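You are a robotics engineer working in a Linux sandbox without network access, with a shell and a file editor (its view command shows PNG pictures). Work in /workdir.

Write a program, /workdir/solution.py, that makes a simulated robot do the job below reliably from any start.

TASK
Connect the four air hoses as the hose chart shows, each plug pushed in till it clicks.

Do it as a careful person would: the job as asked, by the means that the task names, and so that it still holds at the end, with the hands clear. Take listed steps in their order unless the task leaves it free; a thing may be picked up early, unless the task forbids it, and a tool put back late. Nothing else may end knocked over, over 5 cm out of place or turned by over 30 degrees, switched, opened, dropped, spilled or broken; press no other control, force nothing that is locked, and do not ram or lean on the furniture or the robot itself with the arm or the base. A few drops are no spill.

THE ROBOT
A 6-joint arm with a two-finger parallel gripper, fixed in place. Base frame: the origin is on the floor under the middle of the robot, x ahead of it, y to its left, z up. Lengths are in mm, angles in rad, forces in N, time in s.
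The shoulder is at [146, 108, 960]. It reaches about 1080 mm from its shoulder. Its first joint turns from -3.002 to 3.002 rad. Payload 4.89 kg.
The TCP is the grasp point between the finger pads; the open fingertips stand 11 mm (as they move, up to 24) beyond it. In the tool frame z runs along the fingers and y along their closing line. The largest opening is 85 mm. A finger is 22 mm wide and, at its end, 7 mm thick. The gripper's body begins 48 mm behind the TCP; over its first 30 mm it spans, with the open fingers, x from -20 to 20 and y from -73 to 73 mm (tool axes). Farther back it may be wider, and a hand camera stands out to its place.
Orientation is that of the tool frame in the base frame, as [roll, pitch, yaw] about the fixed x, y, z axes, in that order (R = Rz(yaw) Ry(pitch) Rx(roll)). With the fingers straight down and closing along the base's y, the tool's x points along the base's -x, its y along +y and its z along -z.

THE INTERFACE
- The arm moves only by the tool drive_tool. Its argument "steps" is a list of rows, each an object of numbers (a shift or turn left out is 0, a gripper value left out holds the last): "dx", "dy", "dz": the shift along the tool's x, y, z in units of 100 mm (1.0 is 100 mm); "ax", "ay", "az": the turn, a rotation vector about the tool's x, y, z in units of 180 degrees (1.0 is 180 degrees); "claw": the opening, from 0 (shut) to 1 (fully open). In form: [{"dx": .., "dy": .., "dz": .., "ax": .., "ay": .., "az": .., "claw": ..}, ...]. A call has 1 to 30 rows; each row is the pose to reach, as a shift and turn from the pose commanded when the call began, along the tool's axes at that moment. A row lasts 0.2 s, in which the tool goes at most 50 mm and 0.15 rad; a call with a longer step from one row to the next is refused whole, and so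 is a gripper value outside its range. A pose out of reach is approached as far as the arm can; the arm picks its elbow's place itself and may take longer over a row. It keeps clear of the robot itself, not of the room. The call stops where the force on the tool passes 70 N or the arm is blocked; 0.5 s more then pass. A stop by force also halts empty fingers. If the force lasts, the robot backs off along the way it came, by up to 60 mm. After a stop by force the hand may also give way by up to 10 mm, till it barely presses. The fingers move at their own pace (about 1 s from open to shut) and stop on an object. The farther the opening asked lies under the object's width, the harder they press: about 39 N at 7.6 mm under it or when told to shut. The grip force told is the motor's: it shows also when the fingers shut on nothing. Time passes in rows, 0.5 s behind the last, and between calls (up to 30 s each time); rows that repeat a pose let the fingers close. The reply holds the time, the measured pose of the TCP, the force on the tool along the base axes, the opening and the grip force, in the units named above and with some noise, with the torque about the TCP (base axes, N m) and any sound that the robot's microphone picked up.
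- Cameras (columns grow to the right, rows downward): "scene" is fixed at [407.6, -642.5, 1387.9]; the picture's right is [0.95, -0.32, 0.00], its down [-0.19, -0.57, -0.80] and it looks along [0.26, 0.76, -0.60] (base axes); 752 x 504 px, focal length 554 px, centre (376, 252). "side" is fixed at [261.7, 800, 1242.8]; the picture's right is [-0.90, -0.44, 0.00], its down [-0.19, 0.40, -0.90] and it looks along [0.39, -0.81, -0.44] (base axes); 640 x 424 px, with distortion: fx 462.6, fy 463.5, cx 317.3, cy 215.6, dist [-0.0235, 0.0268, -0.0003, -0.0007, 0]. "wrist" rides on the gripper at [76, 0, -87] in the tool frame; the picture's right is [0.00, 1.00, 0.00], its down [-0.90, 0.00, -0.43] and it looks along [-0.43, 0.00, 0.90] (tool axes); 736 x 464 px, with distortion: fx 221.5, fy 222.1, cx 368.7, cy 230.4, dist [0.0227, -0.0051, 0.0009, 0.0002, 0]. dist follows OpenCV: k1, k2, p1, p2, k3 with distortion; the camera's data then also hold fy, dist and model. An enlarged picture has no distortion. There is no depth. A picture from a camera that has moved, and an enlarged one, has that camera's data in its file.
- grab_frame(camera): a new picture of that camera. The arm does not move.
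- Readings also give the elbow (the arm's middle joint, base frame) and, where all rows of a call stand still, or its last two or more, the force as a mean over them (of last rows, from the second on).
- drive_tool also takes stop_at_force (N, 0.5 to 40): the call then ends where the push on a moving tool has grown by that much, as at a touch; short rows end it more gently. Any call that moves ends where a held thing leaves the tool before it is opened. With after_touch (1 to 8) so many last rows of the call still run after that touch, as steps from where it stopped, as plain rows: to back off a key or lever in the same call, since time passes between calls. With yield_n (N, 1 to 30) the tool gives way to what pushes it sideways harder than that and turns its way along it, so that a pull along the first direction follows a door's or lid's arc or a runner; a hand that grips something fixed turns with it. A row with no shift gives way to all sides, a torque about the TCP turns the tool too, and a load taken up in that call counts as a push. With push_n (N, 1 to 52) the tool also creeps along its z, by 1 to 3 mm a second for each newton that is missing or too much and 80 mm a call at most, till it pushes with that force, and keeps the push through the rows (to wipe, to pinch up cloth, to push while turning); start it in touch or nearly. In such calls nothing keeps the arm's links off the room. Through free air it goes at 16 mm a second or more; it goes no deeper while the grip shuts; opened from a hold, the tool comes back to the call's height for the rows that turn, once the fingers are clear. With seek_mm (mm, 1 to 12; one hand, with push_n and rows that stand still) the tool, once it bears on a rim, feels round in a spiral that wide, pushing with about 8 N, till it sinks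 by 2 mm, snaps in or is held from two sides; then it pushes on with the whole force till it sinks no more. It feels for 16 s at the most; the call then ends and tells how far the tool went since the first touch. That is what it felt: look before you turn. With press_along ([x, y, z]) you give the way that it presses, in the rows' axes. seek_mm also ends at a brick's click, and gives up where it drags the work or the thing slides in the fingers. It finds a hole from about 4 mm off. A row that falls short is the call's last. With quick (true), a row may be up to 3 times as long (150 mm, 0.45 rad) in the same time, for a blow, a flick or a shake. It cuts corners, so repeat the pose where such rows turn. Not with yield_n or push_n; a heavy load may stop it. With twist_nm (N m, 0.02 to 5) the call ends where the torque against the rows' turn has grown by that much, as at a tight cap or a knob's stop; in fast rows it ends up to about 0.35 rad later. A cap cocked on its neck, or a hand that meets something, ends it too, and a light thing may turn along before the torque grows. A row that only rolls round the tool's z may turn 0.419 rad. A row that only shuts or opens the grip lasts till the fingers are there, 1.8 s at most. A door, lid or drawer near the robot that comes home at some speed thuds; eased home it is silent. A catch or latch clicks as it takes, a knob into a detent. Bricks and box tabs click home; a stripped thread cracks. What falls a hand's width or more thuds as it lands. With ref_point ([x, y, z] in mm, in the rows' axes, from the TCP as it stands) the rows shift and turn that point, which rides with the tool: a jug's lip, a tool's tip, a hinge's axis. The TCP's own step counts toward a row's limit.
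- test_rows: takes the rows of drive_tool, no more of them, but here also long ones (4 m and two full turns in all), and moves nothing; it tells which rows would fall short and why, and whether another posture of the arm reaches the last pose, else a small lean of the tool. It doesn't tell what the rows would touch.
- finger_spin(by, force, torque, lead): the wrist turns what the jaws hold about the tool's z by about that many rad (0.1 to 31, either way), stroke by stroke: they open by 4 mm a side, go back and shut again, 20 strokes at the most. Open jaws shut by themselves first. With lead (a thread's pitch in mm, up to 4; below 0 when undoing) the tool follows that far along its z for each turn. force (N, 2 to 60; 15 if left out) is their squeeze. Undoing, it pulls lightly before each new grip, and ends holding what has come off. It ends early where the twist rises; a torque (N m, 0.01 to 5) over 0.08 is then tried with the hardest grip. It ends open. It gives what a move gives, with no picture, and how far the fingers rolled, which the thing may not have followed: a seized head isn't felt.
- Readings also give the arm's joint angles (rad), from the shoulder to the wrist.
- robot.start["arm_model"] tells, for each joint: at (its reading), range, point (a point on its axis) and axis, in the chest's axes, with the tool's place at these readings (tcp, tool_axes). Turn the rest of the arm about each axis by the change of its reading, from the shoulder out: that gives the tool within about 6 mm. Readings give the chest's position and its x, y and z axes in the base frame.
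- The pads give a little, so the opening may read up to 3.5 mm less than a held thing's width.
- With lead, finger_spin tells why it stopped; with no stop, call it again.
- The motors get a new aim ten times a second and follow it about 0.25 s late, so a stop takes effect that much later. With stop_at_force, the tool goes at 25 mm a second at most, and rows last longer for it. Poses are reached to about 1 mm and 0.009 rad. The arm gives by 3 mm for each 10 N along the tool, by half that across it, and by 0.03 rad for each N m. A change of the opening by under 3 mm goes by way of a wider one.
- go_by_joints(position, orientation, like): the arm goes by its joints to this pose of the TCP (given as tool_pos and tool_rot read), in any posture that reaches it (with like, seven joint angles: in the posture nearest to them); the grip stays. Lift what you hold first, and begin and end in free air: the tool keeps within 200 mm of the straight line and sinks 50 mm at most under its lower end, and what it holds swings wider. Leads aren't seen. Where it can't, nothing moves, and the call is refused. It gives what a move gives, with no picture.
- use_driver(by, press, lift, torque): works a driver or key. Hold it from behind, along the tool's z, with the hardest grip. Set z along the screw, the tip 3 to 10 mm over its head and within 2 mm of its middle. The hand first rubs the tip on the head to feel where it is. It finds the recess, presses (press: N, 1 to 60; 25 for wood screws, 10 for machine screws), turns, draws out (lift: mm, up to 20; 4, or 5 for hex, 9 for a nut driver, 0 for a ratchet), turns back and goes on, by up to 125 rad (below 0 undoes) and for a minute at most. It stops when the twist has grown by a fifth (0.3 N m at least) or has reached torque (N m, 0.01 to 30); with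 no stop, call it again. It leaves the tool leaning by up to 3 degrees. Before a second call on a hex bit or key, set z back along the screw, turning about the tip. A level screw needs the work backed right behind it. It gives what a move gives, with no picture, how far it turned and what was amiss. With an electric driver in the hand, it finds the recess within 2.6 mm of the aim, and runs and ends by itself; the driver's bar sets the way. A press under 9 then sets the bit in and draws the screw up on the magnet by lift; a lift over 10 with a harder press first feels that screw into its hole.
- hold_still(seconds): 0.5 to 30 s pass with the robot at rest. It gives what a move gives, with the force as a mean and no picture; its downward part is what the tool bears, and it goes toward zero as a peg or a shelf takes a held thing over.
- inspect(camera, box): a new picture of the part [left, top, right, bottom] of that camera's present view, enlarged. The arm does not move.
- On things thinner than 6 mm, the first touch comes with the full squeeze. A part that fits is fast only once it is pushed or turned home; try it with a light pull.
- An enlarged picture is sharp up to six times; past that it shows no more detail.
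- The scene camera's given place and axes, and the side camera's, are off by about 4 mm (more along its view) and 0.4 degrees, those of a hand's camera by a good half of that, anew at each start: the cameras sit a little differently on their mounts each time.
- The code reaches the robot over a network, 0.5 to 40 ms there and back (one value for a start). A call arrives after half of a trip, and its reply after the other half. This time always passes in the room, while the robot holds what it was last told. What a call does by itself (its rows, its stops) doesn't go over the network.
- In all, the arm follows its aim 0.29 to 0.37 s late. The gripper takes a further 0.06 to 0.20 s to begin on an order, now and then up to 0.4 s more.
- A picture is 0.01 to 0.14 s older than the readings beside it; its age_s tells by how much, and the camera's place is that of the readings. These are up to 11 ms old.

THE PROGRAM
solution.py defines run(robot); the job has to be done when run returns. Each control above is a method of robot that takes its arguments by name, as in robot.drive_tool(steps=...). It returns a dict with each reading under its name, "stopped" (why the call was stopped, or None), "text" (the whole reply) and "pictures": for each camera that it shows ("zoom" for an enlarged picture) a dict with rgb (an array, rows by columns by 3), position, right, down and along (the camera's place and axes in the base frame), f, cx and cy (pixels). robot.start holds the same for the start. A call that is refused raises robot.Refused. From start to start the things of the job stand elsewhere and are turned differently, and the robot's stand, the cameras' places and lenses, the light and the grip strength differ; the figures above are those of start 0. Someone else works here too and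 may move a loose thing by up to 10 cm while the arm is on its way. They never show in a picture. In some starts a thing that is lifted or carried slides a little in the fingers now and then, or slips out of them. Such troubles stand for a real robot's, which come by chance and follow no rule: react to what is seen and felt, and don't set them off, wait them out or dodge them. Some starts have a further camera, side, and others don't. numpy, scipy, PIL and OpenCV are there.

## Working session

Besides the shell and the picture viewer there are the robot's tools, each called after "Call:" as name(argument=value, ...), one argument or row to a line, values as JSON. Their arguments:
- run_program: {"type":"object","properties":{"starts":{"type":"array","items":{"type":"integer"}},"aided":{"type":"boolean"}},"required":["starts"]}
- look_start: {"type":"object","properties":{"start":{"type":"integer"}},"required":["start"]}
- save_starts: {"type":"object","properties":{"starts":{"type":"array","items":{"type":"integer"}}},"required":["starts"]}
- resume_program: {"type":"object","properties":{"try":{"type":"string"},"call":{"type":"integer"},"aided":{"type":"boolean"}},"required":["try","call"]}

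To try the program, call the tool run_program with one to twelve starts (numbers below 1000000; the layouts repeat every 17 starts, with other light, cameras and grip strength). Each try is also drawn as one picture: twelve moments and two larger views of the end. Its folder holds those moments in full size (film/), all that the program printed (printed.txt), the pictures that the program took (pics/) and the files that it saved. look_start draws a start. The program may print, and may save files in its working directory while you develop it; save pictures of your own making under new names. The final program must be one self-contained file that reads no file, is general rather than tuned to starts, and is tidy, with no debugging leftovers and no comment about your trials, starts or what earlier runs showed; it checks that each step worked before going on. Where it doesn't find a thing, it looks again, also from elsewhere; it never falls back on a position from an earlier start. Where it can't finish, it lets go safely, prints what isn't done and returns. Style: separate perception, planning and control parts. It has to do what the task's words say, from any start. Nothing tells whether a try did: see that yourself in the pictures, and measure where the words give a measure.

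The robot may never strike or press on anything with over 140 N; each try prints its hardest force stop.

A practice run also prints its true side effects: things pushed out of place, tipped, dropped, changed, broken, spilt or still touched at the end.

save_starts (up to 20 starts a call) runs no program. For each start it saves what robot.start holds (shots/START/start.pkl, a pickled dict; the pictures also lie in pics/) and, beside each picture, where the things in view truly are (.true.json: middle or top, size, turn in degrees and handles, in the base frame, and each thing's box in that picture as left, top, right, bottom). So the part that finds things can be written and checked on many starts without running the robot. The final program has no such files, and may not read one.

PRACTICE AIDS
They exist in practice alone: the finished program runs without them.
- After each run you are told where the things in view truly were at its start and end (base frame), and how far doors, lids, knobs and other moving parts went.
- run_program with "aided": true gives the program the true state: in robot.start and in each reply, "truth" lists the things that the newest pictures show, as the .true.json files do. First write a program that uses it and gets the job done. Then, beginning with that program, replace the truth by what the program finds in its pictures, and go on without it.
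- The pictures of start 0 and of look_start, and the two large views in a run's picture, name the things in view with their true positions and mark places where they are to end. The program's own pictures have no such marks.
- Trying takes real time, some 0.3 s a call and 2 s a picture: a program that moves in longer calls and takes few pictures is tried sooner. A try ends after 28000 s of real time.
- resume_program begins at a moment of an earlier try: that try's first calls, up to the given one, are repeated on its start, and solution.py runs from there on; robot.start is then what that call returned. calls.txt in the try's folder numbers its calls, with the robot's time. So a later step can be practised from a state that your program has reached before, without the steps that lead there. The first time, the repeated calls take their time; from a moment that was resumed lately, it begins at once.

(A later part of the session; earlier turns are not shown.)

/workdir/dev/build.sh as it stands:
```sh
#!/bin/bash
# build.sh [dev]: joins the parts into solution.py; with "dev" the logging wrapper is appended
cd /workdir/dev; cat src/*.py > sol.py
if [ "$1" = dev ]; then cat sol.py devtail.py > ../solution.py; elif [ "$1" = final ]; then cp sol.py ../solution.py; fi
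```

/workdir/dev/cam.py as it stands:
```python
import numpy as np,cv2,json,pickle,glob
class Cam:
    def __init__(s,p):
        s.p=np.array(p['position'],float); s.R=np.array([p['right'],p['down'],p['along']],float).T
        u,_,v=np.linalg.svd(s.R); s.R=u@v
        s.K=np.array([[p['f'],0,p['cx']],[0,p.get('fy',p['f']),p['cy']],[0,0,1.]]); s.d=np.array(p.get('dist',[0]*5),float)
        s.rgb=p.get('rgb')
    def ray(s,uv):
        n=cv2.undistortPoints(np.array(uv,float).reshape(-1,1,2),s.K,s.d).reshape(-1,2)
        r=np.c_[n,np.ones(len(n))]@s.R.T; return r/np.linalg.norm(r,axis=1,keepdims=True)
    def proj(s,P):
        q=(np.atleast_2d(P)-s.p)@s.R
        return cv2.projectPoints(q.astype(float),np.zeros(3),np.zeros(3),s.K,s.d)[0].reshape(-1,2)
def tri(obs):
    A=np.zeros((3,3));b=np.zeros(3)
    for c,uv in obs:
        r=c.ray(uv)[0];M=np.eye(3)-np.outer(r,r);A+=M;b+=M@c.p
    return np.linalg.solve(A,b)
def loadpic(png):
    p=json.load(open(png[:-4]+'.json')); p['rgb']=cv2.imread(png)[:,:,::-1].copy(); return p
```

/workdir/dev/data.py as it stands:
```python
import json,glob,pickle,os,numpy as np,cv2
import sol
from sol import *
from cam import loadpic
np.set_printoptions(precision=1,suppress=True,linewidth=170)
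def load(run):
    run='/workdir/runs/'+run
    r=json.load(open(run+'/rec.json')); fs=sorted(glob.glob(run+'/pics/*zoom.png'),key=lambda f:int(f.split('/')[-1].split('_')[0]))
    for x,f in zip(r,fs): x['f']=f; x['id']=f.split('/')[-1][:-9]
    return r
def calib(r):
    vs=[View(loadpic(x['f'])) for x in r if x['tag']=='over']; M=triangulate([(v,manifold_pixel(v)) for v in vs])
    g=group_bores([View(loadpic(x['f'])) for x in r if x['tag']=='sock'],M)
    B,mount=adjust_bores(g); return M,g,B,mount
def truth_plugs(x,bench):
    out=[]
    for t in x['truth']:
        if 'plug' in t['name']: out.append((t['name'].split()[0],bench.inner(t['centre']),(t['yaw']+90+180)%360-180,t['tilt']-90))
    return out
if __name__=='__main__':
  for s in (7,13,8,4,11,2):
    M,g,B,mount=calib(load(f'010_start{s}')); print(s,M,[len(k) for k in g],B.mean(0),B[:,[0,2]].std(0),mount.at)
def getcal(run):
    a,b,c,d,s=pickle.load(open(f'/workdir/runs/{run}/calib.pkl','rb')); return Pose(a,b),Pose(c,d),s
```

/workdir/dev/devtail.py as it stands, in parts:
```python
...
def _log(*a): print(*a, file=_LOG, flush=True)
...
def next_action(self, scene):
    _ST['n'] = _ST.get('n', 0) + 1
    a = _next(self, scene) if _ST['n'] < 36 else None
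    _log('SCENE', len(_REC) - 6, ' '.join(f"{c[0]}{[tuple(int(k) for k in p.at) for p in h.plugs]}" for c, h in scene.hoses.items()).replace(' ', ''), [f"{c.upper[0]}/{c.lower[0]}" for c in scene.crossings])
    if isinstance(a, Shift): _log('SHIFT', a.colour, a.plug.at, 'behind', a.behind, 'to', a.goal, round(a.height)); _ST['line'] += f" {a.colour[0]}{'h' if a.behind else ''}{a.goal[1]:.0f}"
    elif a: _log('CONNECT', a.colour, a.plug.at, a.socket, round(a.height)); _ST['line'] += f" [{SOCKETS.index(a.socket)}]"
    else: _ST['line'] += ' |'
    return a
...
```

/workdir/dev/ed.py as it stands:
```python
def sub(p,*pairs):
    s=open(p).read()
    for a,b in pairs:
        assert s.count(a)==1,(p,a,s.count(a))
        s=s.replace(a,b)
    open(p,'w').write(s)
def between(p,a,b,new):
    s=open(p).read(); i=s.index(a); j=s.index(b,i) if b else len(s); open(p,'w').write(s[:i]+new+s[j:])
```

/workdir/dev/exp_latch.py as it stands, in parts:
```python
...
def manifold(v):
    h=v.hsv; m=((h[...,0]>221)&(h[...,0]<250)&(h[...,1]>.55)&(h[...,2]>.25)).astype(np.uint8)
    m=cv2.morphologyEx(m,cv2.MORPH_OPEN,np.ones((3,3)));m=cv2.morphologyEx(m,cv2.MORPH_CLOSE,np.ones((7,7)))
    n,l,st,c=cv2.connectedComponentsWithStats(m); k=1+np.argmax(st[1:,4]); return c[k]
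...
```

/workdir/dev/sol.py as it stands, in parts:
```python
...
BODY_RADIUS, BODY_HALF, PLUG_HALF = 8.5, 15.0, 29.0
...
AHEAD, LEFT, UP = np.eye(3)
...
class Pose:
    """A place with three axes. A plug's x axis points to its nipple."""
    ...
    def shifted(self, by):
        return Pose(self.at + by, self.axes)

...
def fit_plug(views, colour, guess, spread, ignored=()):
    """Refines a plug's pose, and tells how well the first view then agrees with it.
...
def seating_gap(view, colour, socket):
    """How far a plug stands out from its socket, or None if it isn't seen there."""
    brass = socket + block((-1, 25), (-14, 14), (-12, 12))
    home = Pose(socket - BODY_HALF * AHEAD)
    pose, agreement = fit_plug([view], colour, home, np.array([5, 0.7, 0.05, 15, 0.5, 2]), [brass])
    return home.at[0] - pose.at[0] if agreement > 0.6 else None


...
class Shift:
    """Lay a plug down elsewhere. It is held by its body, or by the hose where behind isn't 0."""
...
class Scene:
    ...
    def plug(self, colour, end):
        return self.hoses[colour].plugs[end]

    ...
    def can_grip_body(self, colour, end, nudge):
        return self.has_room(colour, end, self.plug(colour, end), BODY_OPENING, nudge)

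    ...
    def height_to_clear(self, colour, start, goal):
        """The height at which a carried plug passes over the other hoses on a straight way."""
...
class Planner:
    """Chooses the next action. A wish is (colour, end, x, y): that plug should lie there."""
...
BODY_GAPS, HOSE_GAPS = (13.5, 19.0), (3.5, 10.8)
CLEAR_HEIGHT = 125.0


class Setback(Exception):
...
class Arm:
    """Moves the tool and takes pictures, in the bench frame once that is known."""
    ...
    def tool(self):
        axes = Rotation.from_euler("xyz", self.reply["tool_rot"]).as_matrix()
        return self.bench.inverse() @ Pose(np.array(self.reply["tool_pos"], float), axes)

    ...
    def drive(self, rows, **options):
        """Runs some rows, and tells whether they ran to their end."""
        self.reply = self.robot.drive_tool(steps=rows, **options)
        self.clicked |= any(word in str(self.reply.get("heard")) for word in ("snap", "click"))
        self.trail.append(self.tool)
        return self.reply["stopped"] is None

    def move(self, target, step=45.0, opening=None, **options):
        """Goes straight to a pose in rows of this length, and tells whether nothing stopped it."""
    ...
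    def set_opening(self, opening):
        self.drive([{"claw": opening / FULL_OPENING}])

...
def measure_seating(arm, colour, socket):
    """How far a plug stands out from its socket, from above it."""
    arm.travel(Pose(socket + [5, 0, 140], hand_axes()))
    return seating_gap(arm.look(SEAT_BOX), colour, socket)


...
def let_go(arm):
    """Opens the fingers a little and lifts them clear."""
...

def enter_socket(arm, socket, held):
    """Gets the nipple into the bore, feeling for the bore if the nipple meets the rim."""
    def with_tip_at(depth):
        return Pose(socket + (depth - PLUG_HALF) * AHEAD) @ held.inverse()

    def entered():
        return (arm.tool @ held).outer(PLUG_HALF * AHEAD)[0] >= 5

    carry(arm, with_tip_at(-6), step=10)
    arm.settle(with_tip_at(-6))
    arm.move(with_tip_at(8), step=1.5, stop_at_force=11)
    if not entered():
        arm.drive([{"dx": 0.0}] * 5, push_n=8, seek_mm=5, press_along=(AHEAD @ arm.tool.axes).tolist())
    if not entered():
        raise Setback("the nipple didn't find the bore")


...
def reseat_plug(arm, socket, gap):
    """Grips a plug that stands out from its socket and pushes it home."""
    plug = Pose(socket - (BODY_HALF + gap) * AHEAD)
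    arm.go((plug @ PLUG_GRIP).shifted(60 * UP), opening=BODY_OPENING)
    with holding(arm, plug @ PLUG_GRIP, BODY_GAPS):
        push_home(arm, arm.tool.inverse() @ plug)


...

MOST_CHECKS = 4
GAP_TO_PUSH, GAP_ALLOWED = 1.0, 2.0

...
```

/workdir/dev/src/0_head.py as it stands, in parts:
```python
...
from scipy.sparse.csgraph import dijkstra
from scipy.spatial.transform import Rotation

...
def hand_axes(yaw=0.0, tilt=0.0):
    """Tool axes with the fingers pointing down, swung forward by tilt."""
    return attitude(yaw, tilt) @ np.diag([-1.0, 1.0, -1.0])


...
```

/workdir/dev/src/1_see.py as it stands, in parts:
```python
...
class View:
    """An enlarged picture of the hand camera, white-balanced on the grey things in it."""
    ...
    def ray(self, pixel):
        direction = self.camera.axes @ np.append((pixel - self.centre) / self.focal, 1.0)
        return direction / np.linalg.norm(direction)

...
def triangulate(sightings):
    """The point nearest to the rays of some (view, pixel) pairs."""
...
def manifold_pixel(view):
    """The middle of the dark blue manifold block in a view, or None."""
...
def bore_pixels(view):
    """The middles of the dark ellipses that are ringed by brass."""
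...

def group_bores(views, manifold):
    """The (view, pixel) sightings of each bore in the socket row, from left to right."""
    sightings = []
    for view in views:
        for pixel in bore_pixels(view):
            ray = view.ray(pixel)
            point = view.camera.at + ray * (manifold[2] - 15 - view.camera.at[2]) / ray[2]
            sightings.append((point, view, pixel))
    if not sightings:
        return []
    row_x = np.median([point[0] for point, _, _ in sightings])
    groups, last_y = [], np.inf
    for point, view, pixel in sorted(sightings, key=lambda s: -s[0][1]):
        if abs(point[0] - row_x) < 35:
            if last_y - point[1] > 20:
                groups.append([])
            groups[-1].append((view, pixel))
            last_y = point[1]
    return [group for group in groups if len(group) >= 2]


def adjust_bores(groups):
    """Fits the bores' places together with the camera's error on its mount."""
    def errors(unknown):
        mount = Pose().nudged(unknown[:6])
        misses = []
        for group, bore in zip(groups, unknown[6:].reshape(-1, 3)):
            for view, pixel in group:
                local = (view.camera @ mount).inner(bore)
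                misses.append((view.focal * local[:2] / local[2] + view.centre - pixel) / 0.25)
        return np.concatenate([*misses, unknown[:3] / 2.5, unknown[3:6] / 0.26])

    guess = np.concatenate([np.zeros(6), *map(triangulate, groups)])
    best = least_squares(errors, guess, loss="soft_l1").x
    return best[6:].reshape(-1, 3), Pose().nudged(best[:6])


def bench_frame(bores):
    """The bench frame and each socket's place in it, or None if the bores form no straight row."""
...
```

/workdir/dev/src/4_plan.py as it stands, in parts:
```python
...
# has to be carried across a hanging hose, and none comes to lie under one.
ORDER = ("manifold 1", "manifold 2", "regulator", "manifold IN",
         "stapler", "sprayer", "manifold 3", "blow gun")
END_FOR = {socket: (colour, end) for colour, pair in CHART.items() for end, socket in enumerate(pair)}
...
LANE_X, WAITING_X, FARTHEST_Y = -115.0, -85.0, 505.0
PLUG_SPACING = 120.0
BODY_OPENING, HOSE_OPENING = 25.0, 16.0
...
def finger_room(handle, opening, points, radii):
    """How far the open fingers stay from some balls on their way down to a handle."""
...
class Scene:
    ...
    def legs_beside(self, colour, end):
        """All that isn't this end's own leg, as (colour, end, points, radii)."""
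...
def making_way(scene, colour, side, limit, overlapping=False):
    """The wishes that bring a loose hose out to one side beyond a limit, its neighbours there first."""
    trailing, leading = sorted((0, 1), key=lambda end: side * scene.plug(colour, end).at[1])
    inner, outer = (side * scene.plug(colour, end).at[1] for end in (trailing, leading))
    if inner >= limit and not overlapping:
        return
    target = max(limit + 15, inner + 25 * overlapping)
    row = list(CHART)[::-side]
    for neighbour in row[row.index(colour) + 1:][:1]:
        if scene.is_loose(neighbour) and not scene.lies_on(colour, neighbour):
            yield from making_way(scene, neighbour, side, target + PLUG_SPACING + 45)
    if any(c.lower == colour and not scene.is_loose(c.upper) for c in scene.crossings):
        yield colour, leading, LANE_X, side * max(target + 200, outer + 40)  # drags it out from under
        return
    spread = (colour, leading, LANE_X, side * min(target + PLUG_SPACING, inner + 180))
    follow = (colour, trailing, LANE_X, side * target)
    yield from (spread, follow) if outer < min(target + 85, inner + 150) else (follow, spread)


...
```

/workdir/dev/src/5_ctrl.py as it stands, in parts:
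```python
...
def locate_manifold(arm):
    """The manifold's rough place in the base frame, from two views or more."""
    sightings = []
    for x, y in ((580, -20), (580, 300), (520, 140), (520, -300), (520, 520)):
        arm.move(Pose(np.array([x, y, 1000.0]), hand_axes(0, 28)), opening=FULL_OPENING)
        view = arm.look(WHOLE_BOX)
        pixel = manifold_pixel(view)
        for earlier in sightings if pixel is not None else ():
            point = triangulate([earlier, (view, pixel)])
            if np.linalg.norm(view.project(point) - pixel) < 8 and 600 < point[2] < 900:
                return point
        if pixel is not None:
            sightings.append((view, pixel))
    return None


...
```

View /workdir/dev/s.jpg

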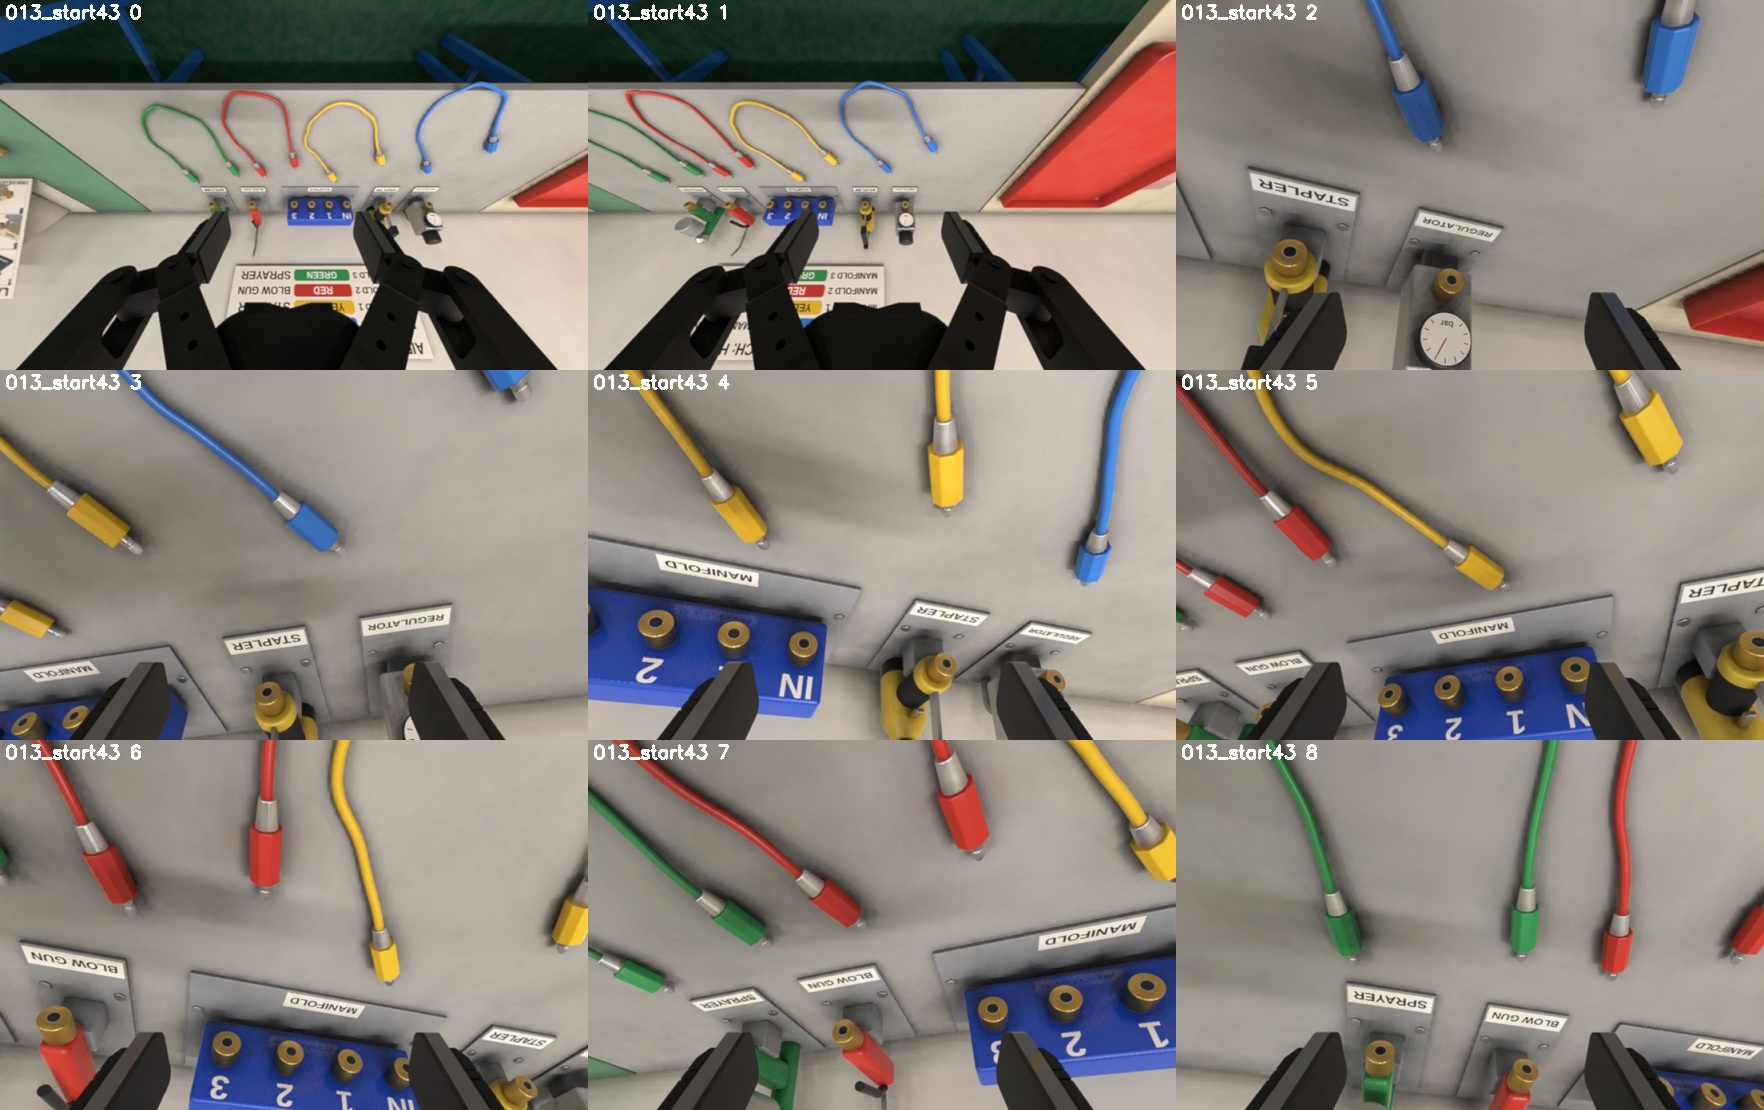

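```bash
cd /workdir/dev && python - <<'E'
from ed import *
between('src/1_see.py','def group_bores(','def adjust_bores','''def group_bores(views, manifold):
    """The (view, pixel) sightings of each bore in the socket row, from left to right."""
    sightings = [(view, pixel) for view in views for pixel in bore_pixels(view)]
    if not sightings:
        return []
    origins = np.array([view.camera.at for view, _ in sightings])
    rays = np.array([view.ray(pixel) for view, pixel in sightings])
    levels = [origins + rays * (height - origins[:, 2:]) / rays[:, 2:] for height in manifold[2] + np.arange(-70, 30, 2)]
    points = max(levels, key=lambda level: np.exp(-(pdist(level) / 4) ** 2).sum())  # where the rays meet
    groups, last_y = [], np.inf
    for index in np.argsort(-points[:, 1]):
        if abs(points[index, 0] - np.median(points[:, 0])) < 25:
            if last_y - points[index, 1] > 15:
                groups.append([])
            groups[-1].append(sightings[index])
            last_y = points[index, 1]
    return [group for group in groups if len(group) >= 2]


''')
sub('src/0_head.py',('from scipy.spatial.transform','from scipy.spatial.distance import pdist\nfrom scipy.spatial.transform'))
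sub('src/5_ctrl.py',('hand_axes(0, 28)','hand_axes(0, 36)'))
E
./build.sh dev; python - <<'E'
from data import *
import glob
for d in sorted(glob.glob('/workdir/runs/01[23]_start*')):
    run=d.split('/')[-1]; r=load(run)
    vs=[View(loadpic(x['f'])) for x in r if x['tag']=='over']; M=triangulate([(v,manifold_pixel(v)) for v in vs])
    g=group_bores([View(loadpic(x['f'])) for x in r if x['tag']=='sock'][:8],M)
    B,mount=adjust_bores(g); b=bench_frame(B)
    print(run,M,[len(k) for k in g],B.mean(0),np.abs(B[:,[0,2]]-B[:,[0,2]].mean(0)).max(0),b is not None,sum(x['tag']=='sock' for x in r))
E
grep -E "^SCENE|^SHIFT|^CONNECT|SETBACK" ../runs/013_start37/log.txt | tail -14 | cut -c1-170;  grep -E "^SCENE|^SHIFT|^CONNECT|SETBACK" ../runs/013_start38/log.txt | head -14 | cut -c1-170
```

```text
012_start17 [796.3  52.  801.3] [3, 3, 3, 3, 3, 3, 3, 3] [763.2  55.3 785. ] [0.3 0.2] True 8
012_start20 [844.7 101.1 801.9] [3, 3, 3, 3, 3, 3, 3, 3] [812.6 105.  786.3] [0.4 0.3] True 8
012_start23 [898.5 204.9 797.1] [3, 3, 3, 3, 3, 3, 3, 3] [861.8 205.7 785.1] [0.5 0.2] True 8
012_start24 [847.5 100.8 797.5] [3, 3, 2, 3, 3, 3, 3, 3] [813.6 105.4 785.4] [0.6 0.2] True 8
012_start27 [800.6 197.6 799.7] [3, 3, 3, 3, 3, 2, 3, 3] [761.8 205.5 783.8] [0.4 0.2] True 8
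012_start33 [850.6 252.5 797.6] [3, 3, 3, 3, 3, 3, 3, 3] [813.2 254.3 785.5] [0.4 0.4] True 8
013_start34 [803.5  50.2 794.1] [3, 3, 3, 3, 3, 3, 3, 3] [761.9  54.4 785.3] [0.3 0.3] True 8
013_start35 [799.  156.2 803.4] [3, 3, 3, 3, 3, 3, 3, 3] [763.1 156.  786. ] [0.2 0.1] True 8
013_start36 [748.4 203.  802.8] [3, 3, 3, 3, 3, 3, 3, 3] [712.4 205.3 785.2] [0.6 0.3] True 8
013_start37 [844.5 104.  797.9] [2, 3, 3, 3, 3, 3, 3, 3] [812.6 104.4 786.7] [0.5 0.3] True 8
013_start38 [804.4  53.  798.3] [3, 3, 3, 3, 3, 3, 3, 3] [761.8  55.8 785.8] [0.3 0.2] True 8
013_start39 [901.3 148.9 795.5] [2, 3, 3, 3, 3, 3, 3, 3] [861.9 155.1 785.5] [0.4 0.3] True 8
013_start41 [848.1 100.5 796.4] [2, 3, 3, 3, 3, 3, 3, 3] [812.9 104.6 785.1] [0.6 0.2] True 8
013_start42 [791.2 151.9 801.4] [2, 3, 3, 3, 3, 3, 3, 3] [762.6 155.3 786. ] [0.4 0.3] True 8
013_start43 [890.8  40.4 825.2] [2, 4, 2, 5, 5, 2, 4, 2] [913.8  53.9 785.7] [1.4 0.7] True 24
013_start44 [802.4 201.1 796.6] [3, 3, 3, 3, 3, 3, 3, 3] [763.7 205.4 785.8] [0.4 0.2] True 8
013_start46 [845.5 149.2 801.8] [3, 3, 3, 3, 3, 3, 3, 3] [813.2 154.9 785.7] [0.5 0.3] True 8
013_start48 [850.9 249.2 792.7] [2, 3, 3, 3, 3, 2, 3, 3] [812.4 255.9 785. ] [0.1 0.1] True 8
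CONNECT blue [-62.  202.    8.5] manifold IN 45
SCENE 112 b[(-14,308,46),(-15,74,45)]y[(-76,152,8),(-15,24,45)]r[(-15,-24,45),(-78,-140,8)]g[(-132,-288,8),(-115,-390,8)] ['b/y']
CONNECT yellow [-76.1 152.7   8.5] stapler 45
SCENE 120 b[(-14,308,46),(-15,74,45)]y[(-15,195,45),(-15,24,45)]r[(-15,-24,45),(-70,-162,8)]g[(-132,-288,8),(-116,-391,8)] ['b/y']
SHIFT red [ -70.  -162.     8.5] behind 0.0 to [ -85.  -135.     8.5] 30
SCENE 127 b[(-15,310,45),(-15,74,45)]y[(-15,194,45),(-15,24,45)]r[(-15,-24,45),(-77,-153,8)]g[(-132,-288,8),(-115,-390,8)] ['b/y']
CONNECT green [-115.8 -390.8    8.2] sprayer 45
SCENE 135 b[(-15,310,45),(-15,74,45)]y[(-15,194,45),(-15,24,45)]r[(-15,-24,45),(-77,-153,8)]g[(-77,-182,8),(-14,-310,46)] ['b/y']
SHIFT green [ -77.9 -182.6    8.5] behind 44.0 to [ -85.  -227.6    8.5] 46
SCENE 142 b[(-14,308,46),(-15,74,45)]y[(-15,194,45),(-15,24,45)]r[(-15,-24,45),(-77,-153,8)]g[(-70,-193,8),(-14,-310,46)] ['b/y']
CONNECT green [ -70.  -193.6    8.5] manifold 3 45
SCENE 150 b[(-14,308,46),(-15,74,45)]y[(-15,194,45),(-15,24,45)]r[(-15,-24,45),(-77,-153,8)]g[(-15,-74,45),(-15,-310,45)] ['b/y', 'g/r']
CONNECT red [ -77.9 -153.3    8.5] blow gun 45
SCENE 158 b[(-15,310,45),(-15,74,45)]y[(-15,194,45),(-15,24,45)]r[(-15,-24,45),(-15,-195,45)]g[(-15,-74,45),(-15,-310,45)] ['b/y', 'g/r']
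SCENE 10 b[(-111,362,8),(-136,245,8)]y[(-119,124,8),(-196,-6,8)]r[(-74,54,8),(-98,-64,8)]g[(-114,-254,8),(-104,-374,8)] ['y/r']
SHIFT blue [-112.   362.4    8.5] behind 0.0 to [-115.   425.6    8.5] 30
SCENE 17 b[(-112,428,6),(-136,246,8)]y[(-120,124,8),(-196,-6,8)]r[(-74,54,8),(-98,-64,8)]g[(-114,-254,8),(-103,-374,8)] ['y/r']
SHIFT blue [-136.   246.     8.5] behind 0.0 to [-115.   315.     8.5] 30
SCENE 24 b[(-112,428,6),(-114,314,8)]y[(-119,124,8),(-196,-6,8)]r[(-74,54,8),(-98,-64,8)]g[(-114,-254,8),(-103,-374,8)] ['y/r']
SHIFT yellow [-119.9  124.7    8.5] behind 0.0 to [-115.   174.     8.5] 30
SCENE 31 b[(-114,426,11),(-114,314,8)]y[(-114,174,8),(-196,-6,8)]r[(-75,54,8),(-97,-63,8)]g[(-114,-254,8),(-104,-374,8)] ['y/r']
SHIFT yellow [-196.    -6.     8.5] behind 0.0 to [-115.   135.     8.5] 33
SCENE 38 b[(-112,426,8),(-114,314,8)]y[(-117,166,8),(-114,134,8)]r[(-75,54,8),(-98,-64,8)]g[(-114,-254,8),(-104,-374,8)] []
SHIFT red [-98.  -64.    8.5] behind 0.0 to [-115.  -125.6    8.5] 30
SCENE 45 b[(-114,426,11),(-114,314,8)]y[(-118,166,8),(-114,134,8)]r[(-76,52,8),(-112,-128,8)]g[(-114,-254,8),(-104,-374,8)] []
SHIFT red [-76.   52.    8.5] behind 0.0 to [-115.   -40.     8.5] 30
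SCENE 52 b[(-112,428,6),(-114,314,8)]y[(-117,166,8),(-112,134,8)]r[(-114,-40,8),(-112,-128,8)]g[(-114,-254,8),(-104,-374,8)] []
CONNECT yellow [-112.   134.3    8.5] manifold 1 45
```

```bash
cd /workdir/dev && python - <<'E'
from ed import *
sub('src/4_plan.py',('''ORDER = ("manifold 1", "manifold 2", "regulator", "manifold IN",
         "stapler", "sprayer", "manifold 3", "blow gun")''','''ORDER = ("manifold 1", "manifold 2", "manifold IN", "regulator",
         "stapler", "manifold 3", "sprayer", "blow gun")'''),
('''side * min(target + PLUG_SPACING, inner + 180))
    follow = (colour, trailing, LANE_X, side * target)''','''side * min(target + PLUG_SPACING, inner + 210))
    follow = (colour, trailing, LANE_X, side * min(target, max(outer - 60, inner + 25)))'''),
('min(target + 85, inner + 150)','min(target + 85, inner + 180)'))
sub('devtail.py',("[f\"{c.upper[0]}/{c.lower[0]}\" for c in scene.crossings])","[f\"{c.upper[0]}/{c.lower[0]}\" for c in scene.crossings])\n    if isinstance(a, Connect): _log('ROOM', round(min(finger_room(a.plug, BODY_OPENING, *l[2:]) for l in scene.legs_beside(*END_FOR[a.socket])), 1))"))
E
./build.sh dev
```

```text
(no output)
```

Call:
run_program(
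  starts=[43,54,61,55],
  aided=true,
)

```text
start 43: the program ran to its end; ended at 670 s after 401 calls; force stops 0; side effects: none; picture: runs/014_start43/film.png
truly, at the start (base frame, mm): blue air hose middle [671.0, 289.0, 744.0]; blue hose plug middle [729.0, 404.0, 748.0], turned -54.0 degrees; blue hose plug middle [799.0, 307.0, 748.0], turned -54.0 degrees; yellow air hose middle [703.0, 70.0, 744.0]; yellow hose plug middle [769.0, 180.0, 748.0], turned -61.0 degrees; yellow hose plug middle [832.0, 78.0, 748.0], turned -57.0 degrees; red air hose middle [685.0, -95.0, 744.0]; red hose plug middle [777.0, -20.0, 748.0], turned -80.0 degrees; red hose plug middle [811.0, -103.0, 748.0], turned -69.0 degrees; green air hose middle [711.0, -257.0, 744.0]; green hose plug middle [807.0, -172.0, 748.0], turned -76.0 degrees; green hose plug middle [836.0, -288.0, 748.0], turned -76.0 degrees
truly, at the end (base frame, mm): blue air hose middle [796.0, 248.0, 772.0]; blue hose plug middle [898.0, 365.0, 785.0], turned -90.0 degrees; blue hose plug middle [898.0, 130.0, 785.0], turned -90.0 degrees; yellow air hose middle [789.0, 165.0, 767.0]; yellow hose plug middle [898.0, 250.0, 785.0], turned -90.0 degrees; yellow hose plug middle [898.0, 80.0, 785.0], turned -90.0 degrees; red air hose middle [789.0, -55.0, 767.0]; red hose plug middle [898.0, 30.0, 785.0], turned -90.0 degrees; red hose plug middle [898.0, -140.0, 785.0], turned -90.0 degrees; green air hose middle [796.0, -137.0, 773.0]; green hose plug middle [898.0, -20.0, 785.0], turned -90.0 degrees; green hose plug middle [898.0, -255.0, 785.0], turned -91.0 degrees
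All four hoses are connected.
y40 g-385 g-265 [3]* y135 [4]* r-135 [2]* [0]* [1]* [5]* [7]* [6]* | -1.0 -0.3 -0.8 -0.6 -0.6 -1.1 -1.0 -1.1 t=680

start 54: the program ran to its end; ended at 957 s after 562 calls; force stops 0; side effects: none; picture: runs/014_start54/film.png
truly, at the start (base frame, mm): blue air hose middle [538.0, 379.0, 744.0]; blue hose plug middle [663.0, 411.0, 748.0], turned -104.0 degrees; blue hose plug middle [635.0, 294.0, 748.0], turned -104.0 degrees; yellow air hose middle [605.0, 135.0, 746.0]; yellow hose plug middle [725.0, 141.0, 748.0], turned -120.0 degrees; yellow hose plug middle [691.0, 31.0, 749.0], turned -116.0 degrees; red air hose middle [597.0, 26.0, 746.0]; red hose plug middle [717.0, 85.0, 748.0], turned -90.0 degrees; red hose plug middle [703.0, -28.0, 750.0], turned -84.0 degrees; green air hose middle [539.0, -89.0, 747.0]; green hose plug middle [665.0, -101.0, 749.0], turned -124.0 degrees; green hose plug middle [605.0, -198.0, 748.0], turned -119.0 degrees
truly, at the end (base frame, mm): blue air hose middle [696.0, 298.0, 771.0]; blue hose plug middle [798.0, 415.0, 785.0], turned -89.0 degrees; blue hose plug middle [798.0, 181.0, 785.0], turned -91.0 degrees; yellow air hose middle [689.0, 215.0, 766.0]; yellow hose plug middle [798.0, 300.0, 785.0], turned -90.0 degrees; yellow hose plug middle [798.0, 130.0, 785.0], turned -90.0 degrees; red air hose middle [689.0, -5.0, 766.0]; red hose plug middle [798.0, 80.0, 785.0], turned -90.0 degrees; red hose plug middle [798.0, -90.0, 785.0], turned -90.0 degrees; green air hose middle [696.0, -87.0, 772.0]; green hose plug middle [798.0, 30.0, 785.0], turned -89.0 degrees; green hose plug middle [798.0, -204.0, 785.0], turned -91.0 degrees
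All four hoses are connected.
r-258 b213 y126 y33 b385 b265 r-40 g-385 g-315 [3]* y135 [4]* r-135 r-135 [2]* [0]* [1]* [5]* [7]* [6]* | 0.1 0.4 0.1 -0.0 0.1 -0.3 -0.2 -0.1 t=935

start 61: the program ran to its end; ended at 758 s after 460 calls; force stops 0; side effects: none; picture: runs/014_start61/film.png
truly, at the start (base frame, mm): blue air hose middle [504.0, 491.0, 744.0]; blue hose plug middle [614.0, 559.0, 748.0], turned -86.0 degrees; blue hose plug middle [622.0, 439.0, 748.0], turned -86.0 degrees; yellow air hose middle [564.0, 301.0, 744.0]; yellow hose plug middle [670.0, 376.0, 748.0], turned -83.0 degrees; yellow hose plug middle [685.0, 257.0, 748.0], turned -83.0 degrees; red air hose middle [552.0, 160.0, 744.0]; red hose plug middle [666.0, 218.0, 748.0], turned -91.0 degrees; red hose plug middle [665.0, 98.0, 748.0], turned -91.0 degrees; green air hose middle [515.0, -52.0, 744.0]; green hose plug middle [637.0, -12.0, 748.0], turned -99.0 degrees; green hose plug middle [617.0, -130.0, 748.0], turned -99.0 degrees
truly, at the end (base frame, mm): blue air hose middle [646.0, 399.0, 772.0]; blue hose plug middle [748.0, 515.0, 785.0], turned -90.0 degrees; blue hose plug middle [748.0, 281.0, 785.0], turned -91.0 degrees; yellow air hose middle [639.0, 314.0, 767.0]; yellow hose plug middle [748.0, 400.0, 785.0], turned -89.0 degrees; yellow hose plug middle [748.0, 230.0, 785.0], turned -90.0 degrees; red air hose middle [639.0, 95.0, 767.0]; red hose plug middle [748.0, 180.0, 785.0], turned -90.0 degrees; red hose plug middle [748.0, 10.0, 785.0], turned -90.0 degrees; green air hose middle [646.0, 13.0, 772.0]; green hose plug middle [748.0, 130.0, 785.0], turned -89.0 degrees; green hose plug middle [748.0, -105.0, 785.0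], turned -91.0 degrees
All four hoses are connected.
b265 r-160 rh-40 g-385 g-265 [3]* y135 [4]* r-135 [2]* [0]* [1]* [5]* [7]* [6]* | -1.0 -0.7 -0.5 -0.7 -0.4 -0.7 -0.5 -0.8 t=743

start 55: the program ran to its end; ended at 822 s after 494 calls; force stops 0; side effects: none; picture: runs/014_start55/film.png
truly, at the start (base frame, mm): blue air hose middle [525.0, 383.0, 744.0]; blue hose plug middle [649.0, 419.0, 748.0], turned -102.0 degrees; blue hose plug middle [625.0, 301.0, 748.0], turned -102.0 degrees; yellow air hose middle [505.0, 172.0, 746.0]; yellow hose plug middle [641.0, 181.0, 748.0], turned -113.0 degrees; yellow hose plug middle [565.0, 50.0, 749.0], turned -128.0 degrees; red air hose middle [563.0, 77.0, 744.0]; red hose plug middle [685.0, 111.0, 748.0], turned -103.0 degrees; red hose plug middle [663.0, -8.0, 748.0], turned -103.0 degrees; green air hose middle [538.0, -269.0, 744.0]; green hose plug middle [646.0, -199.0, 748.0], turned -85.0 degrees; green hose plug middle [657.0, -319.0, 748.0], turned -85.0 degrees
truly, at the end (base frame, mm): blue air hose middle [645.0, 248.0, 772.0]; blue hose plug middle [748.0, 365.0, 785.0], turned -89.0 degrees; blue hose plug middle [748.0, 131.0, 785.0], turned -92.0 degrees; yellow air hose middle [638.0, 165.0, 768.0]; yellow hose plug middle [748.0, 250.0, 785.0], turned -90.0 degrees; yellow hose plug middle [748.0, 80.0, 785.0], turned -90.0 degrees; red air hose middle [638.0, -55.0, 767.0]; red hose plug middle [748.0, 30.0, 785.0], turned -90.0 degrees; red hose plug middle [748.0, -140.0, 785.0], turned -90.0 degrees; green air hose middle [646.0, -137.0, 772.0]; green hose plug middle [748.0, -20.0, 785.0], turned -89.0 degrees; green hose plug middle [748.0,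 -254.0, 785.0], turned -91.0 degrees
All four hoses are connected.
b435 b315 y204 y135 r-155 r-40 [3]!tflos [3]* y135 [4]* r-135 [2]* [0]* [1]* [5]* [7]* [6]* | -0.8 -1.1 -0.7 -0.7 -0.7 -0.7 -0.5 -0.9 t=807
```

```bash
cd /workdir/runs; for s in 43 54 61 55; do echo "== $s" $(grep ROOM 014_start$s/log.txt | cut -d' ' -f2); grep -E "^CONNECT" 014_start$s/log.txt | tail -6| cut -c9-70 | tr '\n' ';'; echo; done; grep -B9 -A2 SETBACK 014_start55/log.txt | cut -c1-200; cd ../dev;  python t_scan2.py "014_start43:[-6,-5,-4,-3,-2,-1]" >/dev/null; cp s.jpg s2.jpg; python - <<'E'
from data import *
r=load('014_start55'); print([k for k,x in enumerate(r) if x['tag']=='hover'])
E
```

```text
== 43 57.0 43.0 60.6 103.7 20.3 79.0 84.4 23.8
blue [-111.6  252.8    8.5] manifold IN 45;blue [-170.7  308.1    8.5] regulator 45;yellow [-75.9 149.4   8.5] stapler 45;green [-114.  -268.     8.5] manifold 3 45;green [-121.1 -306.4   10.7] sprayer 45;red [ -74.  -154.     8.5] blow gun 45;
== 54 28.5 11.6 73.1 84.4 20.7 29.9 85.6 20.7
blue [-114.   264.     8.5] manifold IN 45;blue [-125.1  302.3   11. ] regulator 45;yellow [-75.8 150.9   8.5] stapler 45;green [-114.  -316.     8.5] manifold 3 45;green [-120.2 -302.7    8.5] sprayer 45;red [ -72.  -148.     8.5] blow gun 45;
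== 61 48.2 8.0 55.6 88.3 21.1 73.1 84.7 21.0
blue [-114.   265.6    8.5] manifold IN 45;blue [-135.   306.3    8.5] regulator 45;yellow [-76.  152.    8.5] stapler 45;green [-116. -264.   11.] manifold 3 45;green [-123.1 -304.3   11. ] sprayer 45;red [ -77.9 -151.4    8.5] blow gun 45;
== 55 -7.6 -4.8 8.0 84.4 62.7 20.0 57.5 79.9 22.0
blue [-116.   314.     8.5] manifold IN 45;blue [-89.5 274.7   8.5] regulator 45;yellow [-78.  152.    8.5] stapler 45;green [-114.  -253.9    8.5] manifold 3 45;green [-113.2 -300.4    8.5] sprayer 45;red [ -76.  -152.     8.5] blow gun 45;
    261.1 [-127.6  -41.1  125.6] [0.4, -0.2, -0.4] 25.2   
SCENE 52 b[(-112,434,8),(-116,314,8)]y[(-121,166,8),(-116,134,8)]r[(-114,-40,8),(-110,-156,8)]g[(-114,-253,8),(-104,-374,8)] []
ROOM -7.6
CONNECT yellow [-116.   134.     8.5] manifold 1 45
    280.9 [-126.7  133.3   96.2] [-0.1, 0.0, -0.4] 24.9   
  lying 58 [-116.   134.     8.5] [4. 0.] -> [-116.9  134.4    8.4] [4.  0.5] TRUE [-116.7  135.1    6.7] yaw 4.0 pitch 0
    284.6 [-121.4  134.    96.4] [0.1, 0.3, 0.3] 24.9   
    287.3 [-122.8  133.7   50.4] [0.5, 0.1, -0.8] 24.9   
    289.2 [-121.2  135.5   32.1] [-0.8, -0.4, 0.4] 24.9  stopped in row 6: the force on the tool changed by as much as was asked; the commanded pose now lies on the ro 
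  SETBACK the fingers landed on something
    290.8 [-127.3  134.2  125.3] [0.2, 0.3, 0.0] 24.9   
SCENE 59 b[(-112,434,8),(-116,314,8)]y[(-121,169,8),(-116,134,8)]r[(-114,-40,8),(-110,-156,8)]g[(-114,-254,8),(-104,-374,8)] []
[16, 23, 30, 37, 44, 51, 58, 65, 73, 80, 88, 95, 103, 111, 119, 127, 135]
```

View /workdir/dev/s2.jpg

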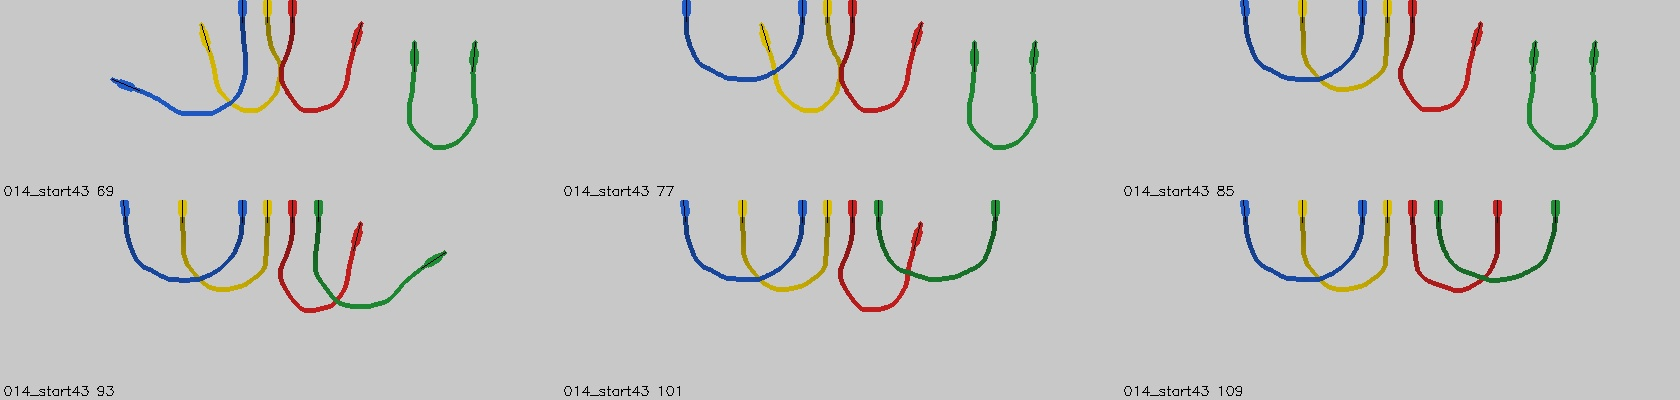

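```bash
cd /workdir/dev && cat > audit.py <<'E'
import re,glob,sys,numpy as np
np.set_printoptions(precision=1,suppress=True,linewidth=200)
num=lambda s:np.array([float(x) for x in re.findall(r'-?\d+\.?\d*',s)])
for d in sorted(glob.glob('/workdir/runs/'+sys.argv[1]+'_start*')):
    L=open(d+'/log.txt').read().splitlines(); slides=[]; errs=[]; prev=None; act=''; moves=[]; fmax=0
    for l in L:
        if l.startswith('  held') and 'None' not in l:
            v=num(l); slides.append(np.r_[v[6:9]-v[1:4],v[9:11]-v[4:6]])
            if len(v)>13: errs.append(v[6:9]-v[11:14])
        if l.startswith('SCENE'):
            cur={m[0]:num(m[1]).reshape(2,3) for m in re.findall(r'([byrg])\[(\(.*?\))\]',l)}
            if prev:
                for c in cur:
                    if c in prev and c!=act and np.abs(cur[c]-prev[c]).max()>12: moves.append((l.split()[1],act,c,np.abs(cur[c]-prev[c]).max()))
            prev=cur
        if l.startswith(('SHIFT','CONNECT')): act=l.split()[1][0]
    if slides: print(d[14:],'slide',np.abs(slides).max(0),'err',np.abs(errs).max(0) if errs else '',[f'{a}:{b}>{c}{e:.0f}' for a,b,c,e in moves])
E
python audit.py '01[234]'; cat ../runs/014_start55/printed.txt | head; ls ../runs/014_start55; tail -3 ../runs/014_start55/calls.txt | cut -c1-200
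```

```text
012_start17 slide [0.8 0.5 0.1 0.9 0.7] err [1.9 0.7 1. ] ['75:y>r19', '82:y>r71', '89:y>r54', '148:y>r13']
012_start20 slide [0.5 0.5 0.1 0.8 0.9] err [0.9 0.5 1.3] []
012_start23 slide [0.9 1.5 0.1 0.8 2.1] err [1.7 1.4 1.1] []
012_start24 slide [0.6 0.6 0.1 0.3 1.3] err [2.4 0.9 1. ] []
012_start27 slide [0.9 0.7 0.1 0.4 0.8] err [1.4 0.8 1.8] []
012_start33 slide [0.9 0.9 0.1 0.6 2.8] err [2.2 0.9 0.9] []
013_start34 slide [0.9 0.6 0.1 0.5 0.6] err [0.9 0.8 0.8] []
013_start35 slide [0.9 1.6 0.1 1.1 1.2] err [1.7 1.7 1.2] []
013_start36 slide [0.6 0.6 0.1 0.4 2.9] err [0.8 0.9 0.9] []
013_start37 slide [0.6 0.7 0.1 0.7 0.6] err [2.2 0.7 1.8] ['52:g>r18', '120:y>r22']
013_start38 slide [1.3 1.  0.2 1.2 1.2] err [1.2 1.  1.2] ['113:y>r13']
013_start39 slide [0.6 1.  0.1 0.5 1.2] err [1.2 1.1 0.8] []
013_start41 slide [1.2 0.8 0.1 0.6 0.6] err [2.1 1.  1.2] []
013_start42 slide [1.2 1.  0.1 0.7 0.6] err [1.5 0.9 1. ] ['78:y>r14']
013_start44 slide [0.9 0.7 0.1 0.5 1.2] err [2.2 1.  1. ] []
013_start46 slide [0.5 0.4 0.1 0.5 0.8] err [2.  0.4 0.5] []
013_start48 slide [0.6 1.4 0.1 0.9 0.7] err [0.8 1.7 0.6] []
014_start43 slide [0.7 1.2 0.1 1.1 0.7] err [2.5 1.4 1.9] []
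014_start54 slide [1.2 1.4 0.1 1.  1.6] err [1.6 1.5 2.5] []
014_start55 slide [0.8 0.6 0.2 0.9 3.2] err [0.7 0.7 1.2] []
014_start61 slide [2.3 1.6 0.2 0.7 1.4] err [1.5 1.8 2.1] ['99:y>r13']
All four hoses are connected.
b435 b315 y204 y135 r-155 r-40 [3]!tflos [3]* y135 [4]* r-135 [2]* [0]* [1]* [5]* [7]* [6]* | -0.8 -1.1 -0.7 -0.7 -0.7 -0.7 -0.5 -0.9 t=807
calib.pkl
calls.txt
film
film.png
log.txt
pics
printed.txt
rec.json
solution.py
492 818.4 s drive_tool
493 818.4 s inspect
494 821.9 s drive_tool
```

```bash
cd /workdir/dev && python - <<'E'
from ed import *
sub('src/3_fit.py',('''    pose, agreement = fit_plug([view], colour, home, np.array([5, 0.7, 0.05, 15, 0.5, 2]), [brass])
    return home.at[0] - pose.at[0] if agreement > 0.6 else None
''','''    for guess in (home, home.shifted(-9 * AHEAD)):
        pose, agreement = fit_plug([view], colour, guess, np.array([5, 0.7, 0.05, 15, 0.5, 2]), [brass])
        if agreement > 0.6:
            return home.at[0] - pose.at[0]
    return None
'''))
sub('src/5_ctrl.py',('''        enter_socket(arm, socket, held)
        push_home(arm, held)
''','''        enter_socket(arm, socket, held)
        push_home(arm, held)
    if not arm.clicked:
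        let_go(arm)
        gap = measure_seating(arm, connect.colour, socket)
        if gap is not None and gap > GAP_TO_PUSH:
            reseat_plug(arm, socket, gap)
'''),('MOST_CHECKS = 4\nGAP_TO_PUSH, GAP_ALLOWED = 1.0, 2.0','MOST_CHECKS = 4'),
('CLEAR_HEIGHT = 125.0','CLEAR_HEIGHT = 125.0\n# A plug that stands out by more than the first is pushed again; past the second it isn\'t home.\nGAP_TO_PUSH, GAP_ALLOWED = 1.0, 2.0'))
sub('devtail.py',("_ST['n'] < 36","_ST['n'] < 60"))
E
cat > chaos.py <<'E'


# ---- dev fault injection (not part of the final program) ----
_rng = np.random.default_rng(); _F = Counter()
_go = Arm.go
def go(self, target, step=45.0, **o):
    here = self.tool
    if o.get('stop_at_force') == 7 and np.linalg.norm((target.at - here.at)[:2]) > 25 and _F['drop'] < 3 and _rng.random() < 0.17:
        _F['drop'] += 1; f = _rng.uniform(0.1, 1.0); _ST['line'] += '(DROP)'; _log('  FAULT drop', f)
        self.move(Pose(here.at + f * (target.at - here.at), target.axes if f > 0.5 else here.axes), step, **o)
        self.set_opening(28); self.drive([{'dx': 0.0}] * 3); self.set_opening(0)
    return _go(self, target, step, **o)
Arm.go = go
_push = push_home
def push_home(arm, held):
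    if _F['half'] < 1 and _rng.random() < 0.2:
        _F['half'] += 1; d = _rng.uniform(0, 4); _ST['line'] += '(HALF)'; _log('  FAULT half', d)
        arm.move(arm.tool.shifted(d * AHEAD), step=1.5); return
    return _push(arm, held)
_next2 = Planner.next_action
def next_action(self, scene):
    if _F['move'] < 2 and _rng.random() < 0.13:
        ends = [e for s, e in END_FOR.items() if s not in scene.filled and e[0] in scene.hoses and scene.can_grip_body(*e, 0)]
        if ends:
            c, e = ends[_rng.integers(len(ends))]; p = scene.plug(c, e); a = _rng.uniform(0, 6.28)
            goal = p.at * [1, 1, 0] + _rng.uniform(50, 100) * np.array([np.cos(a), np.sin(a), 0]) + [0, 0, BODY_RADIUS]; goal[0] = np.clip(goal[0], -190, -70)
            _F['move'] += 1; _ST['line'] += f' (MOVE {c[0]}{goal[1]:.0f})'; _log('  FAULT move', c, p.at, goal)
            return Shift(c, p, p, 0.0, goal, max(scene.height_to_clear(c, p.at, goal), 30))
    return _next2(self, scene)
Planner.next_action = next_action
E
sed -i 's|elif \[ "$1" = final \]|elif [ "$1" = chaos ]; then cat sol.py devtail.py chaos.py > ../solution.py; elif [ "$1" = final ]|' build.sh; ./build.sh chaos; tail -3 ../solution.py
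```

```text
            return Shift(c, p, p, 0.0, goal, max(scene.height_to_clear(c, p.at, goal), 30))
    return _next2(self, scene)
Planner.next_action = next_action
```

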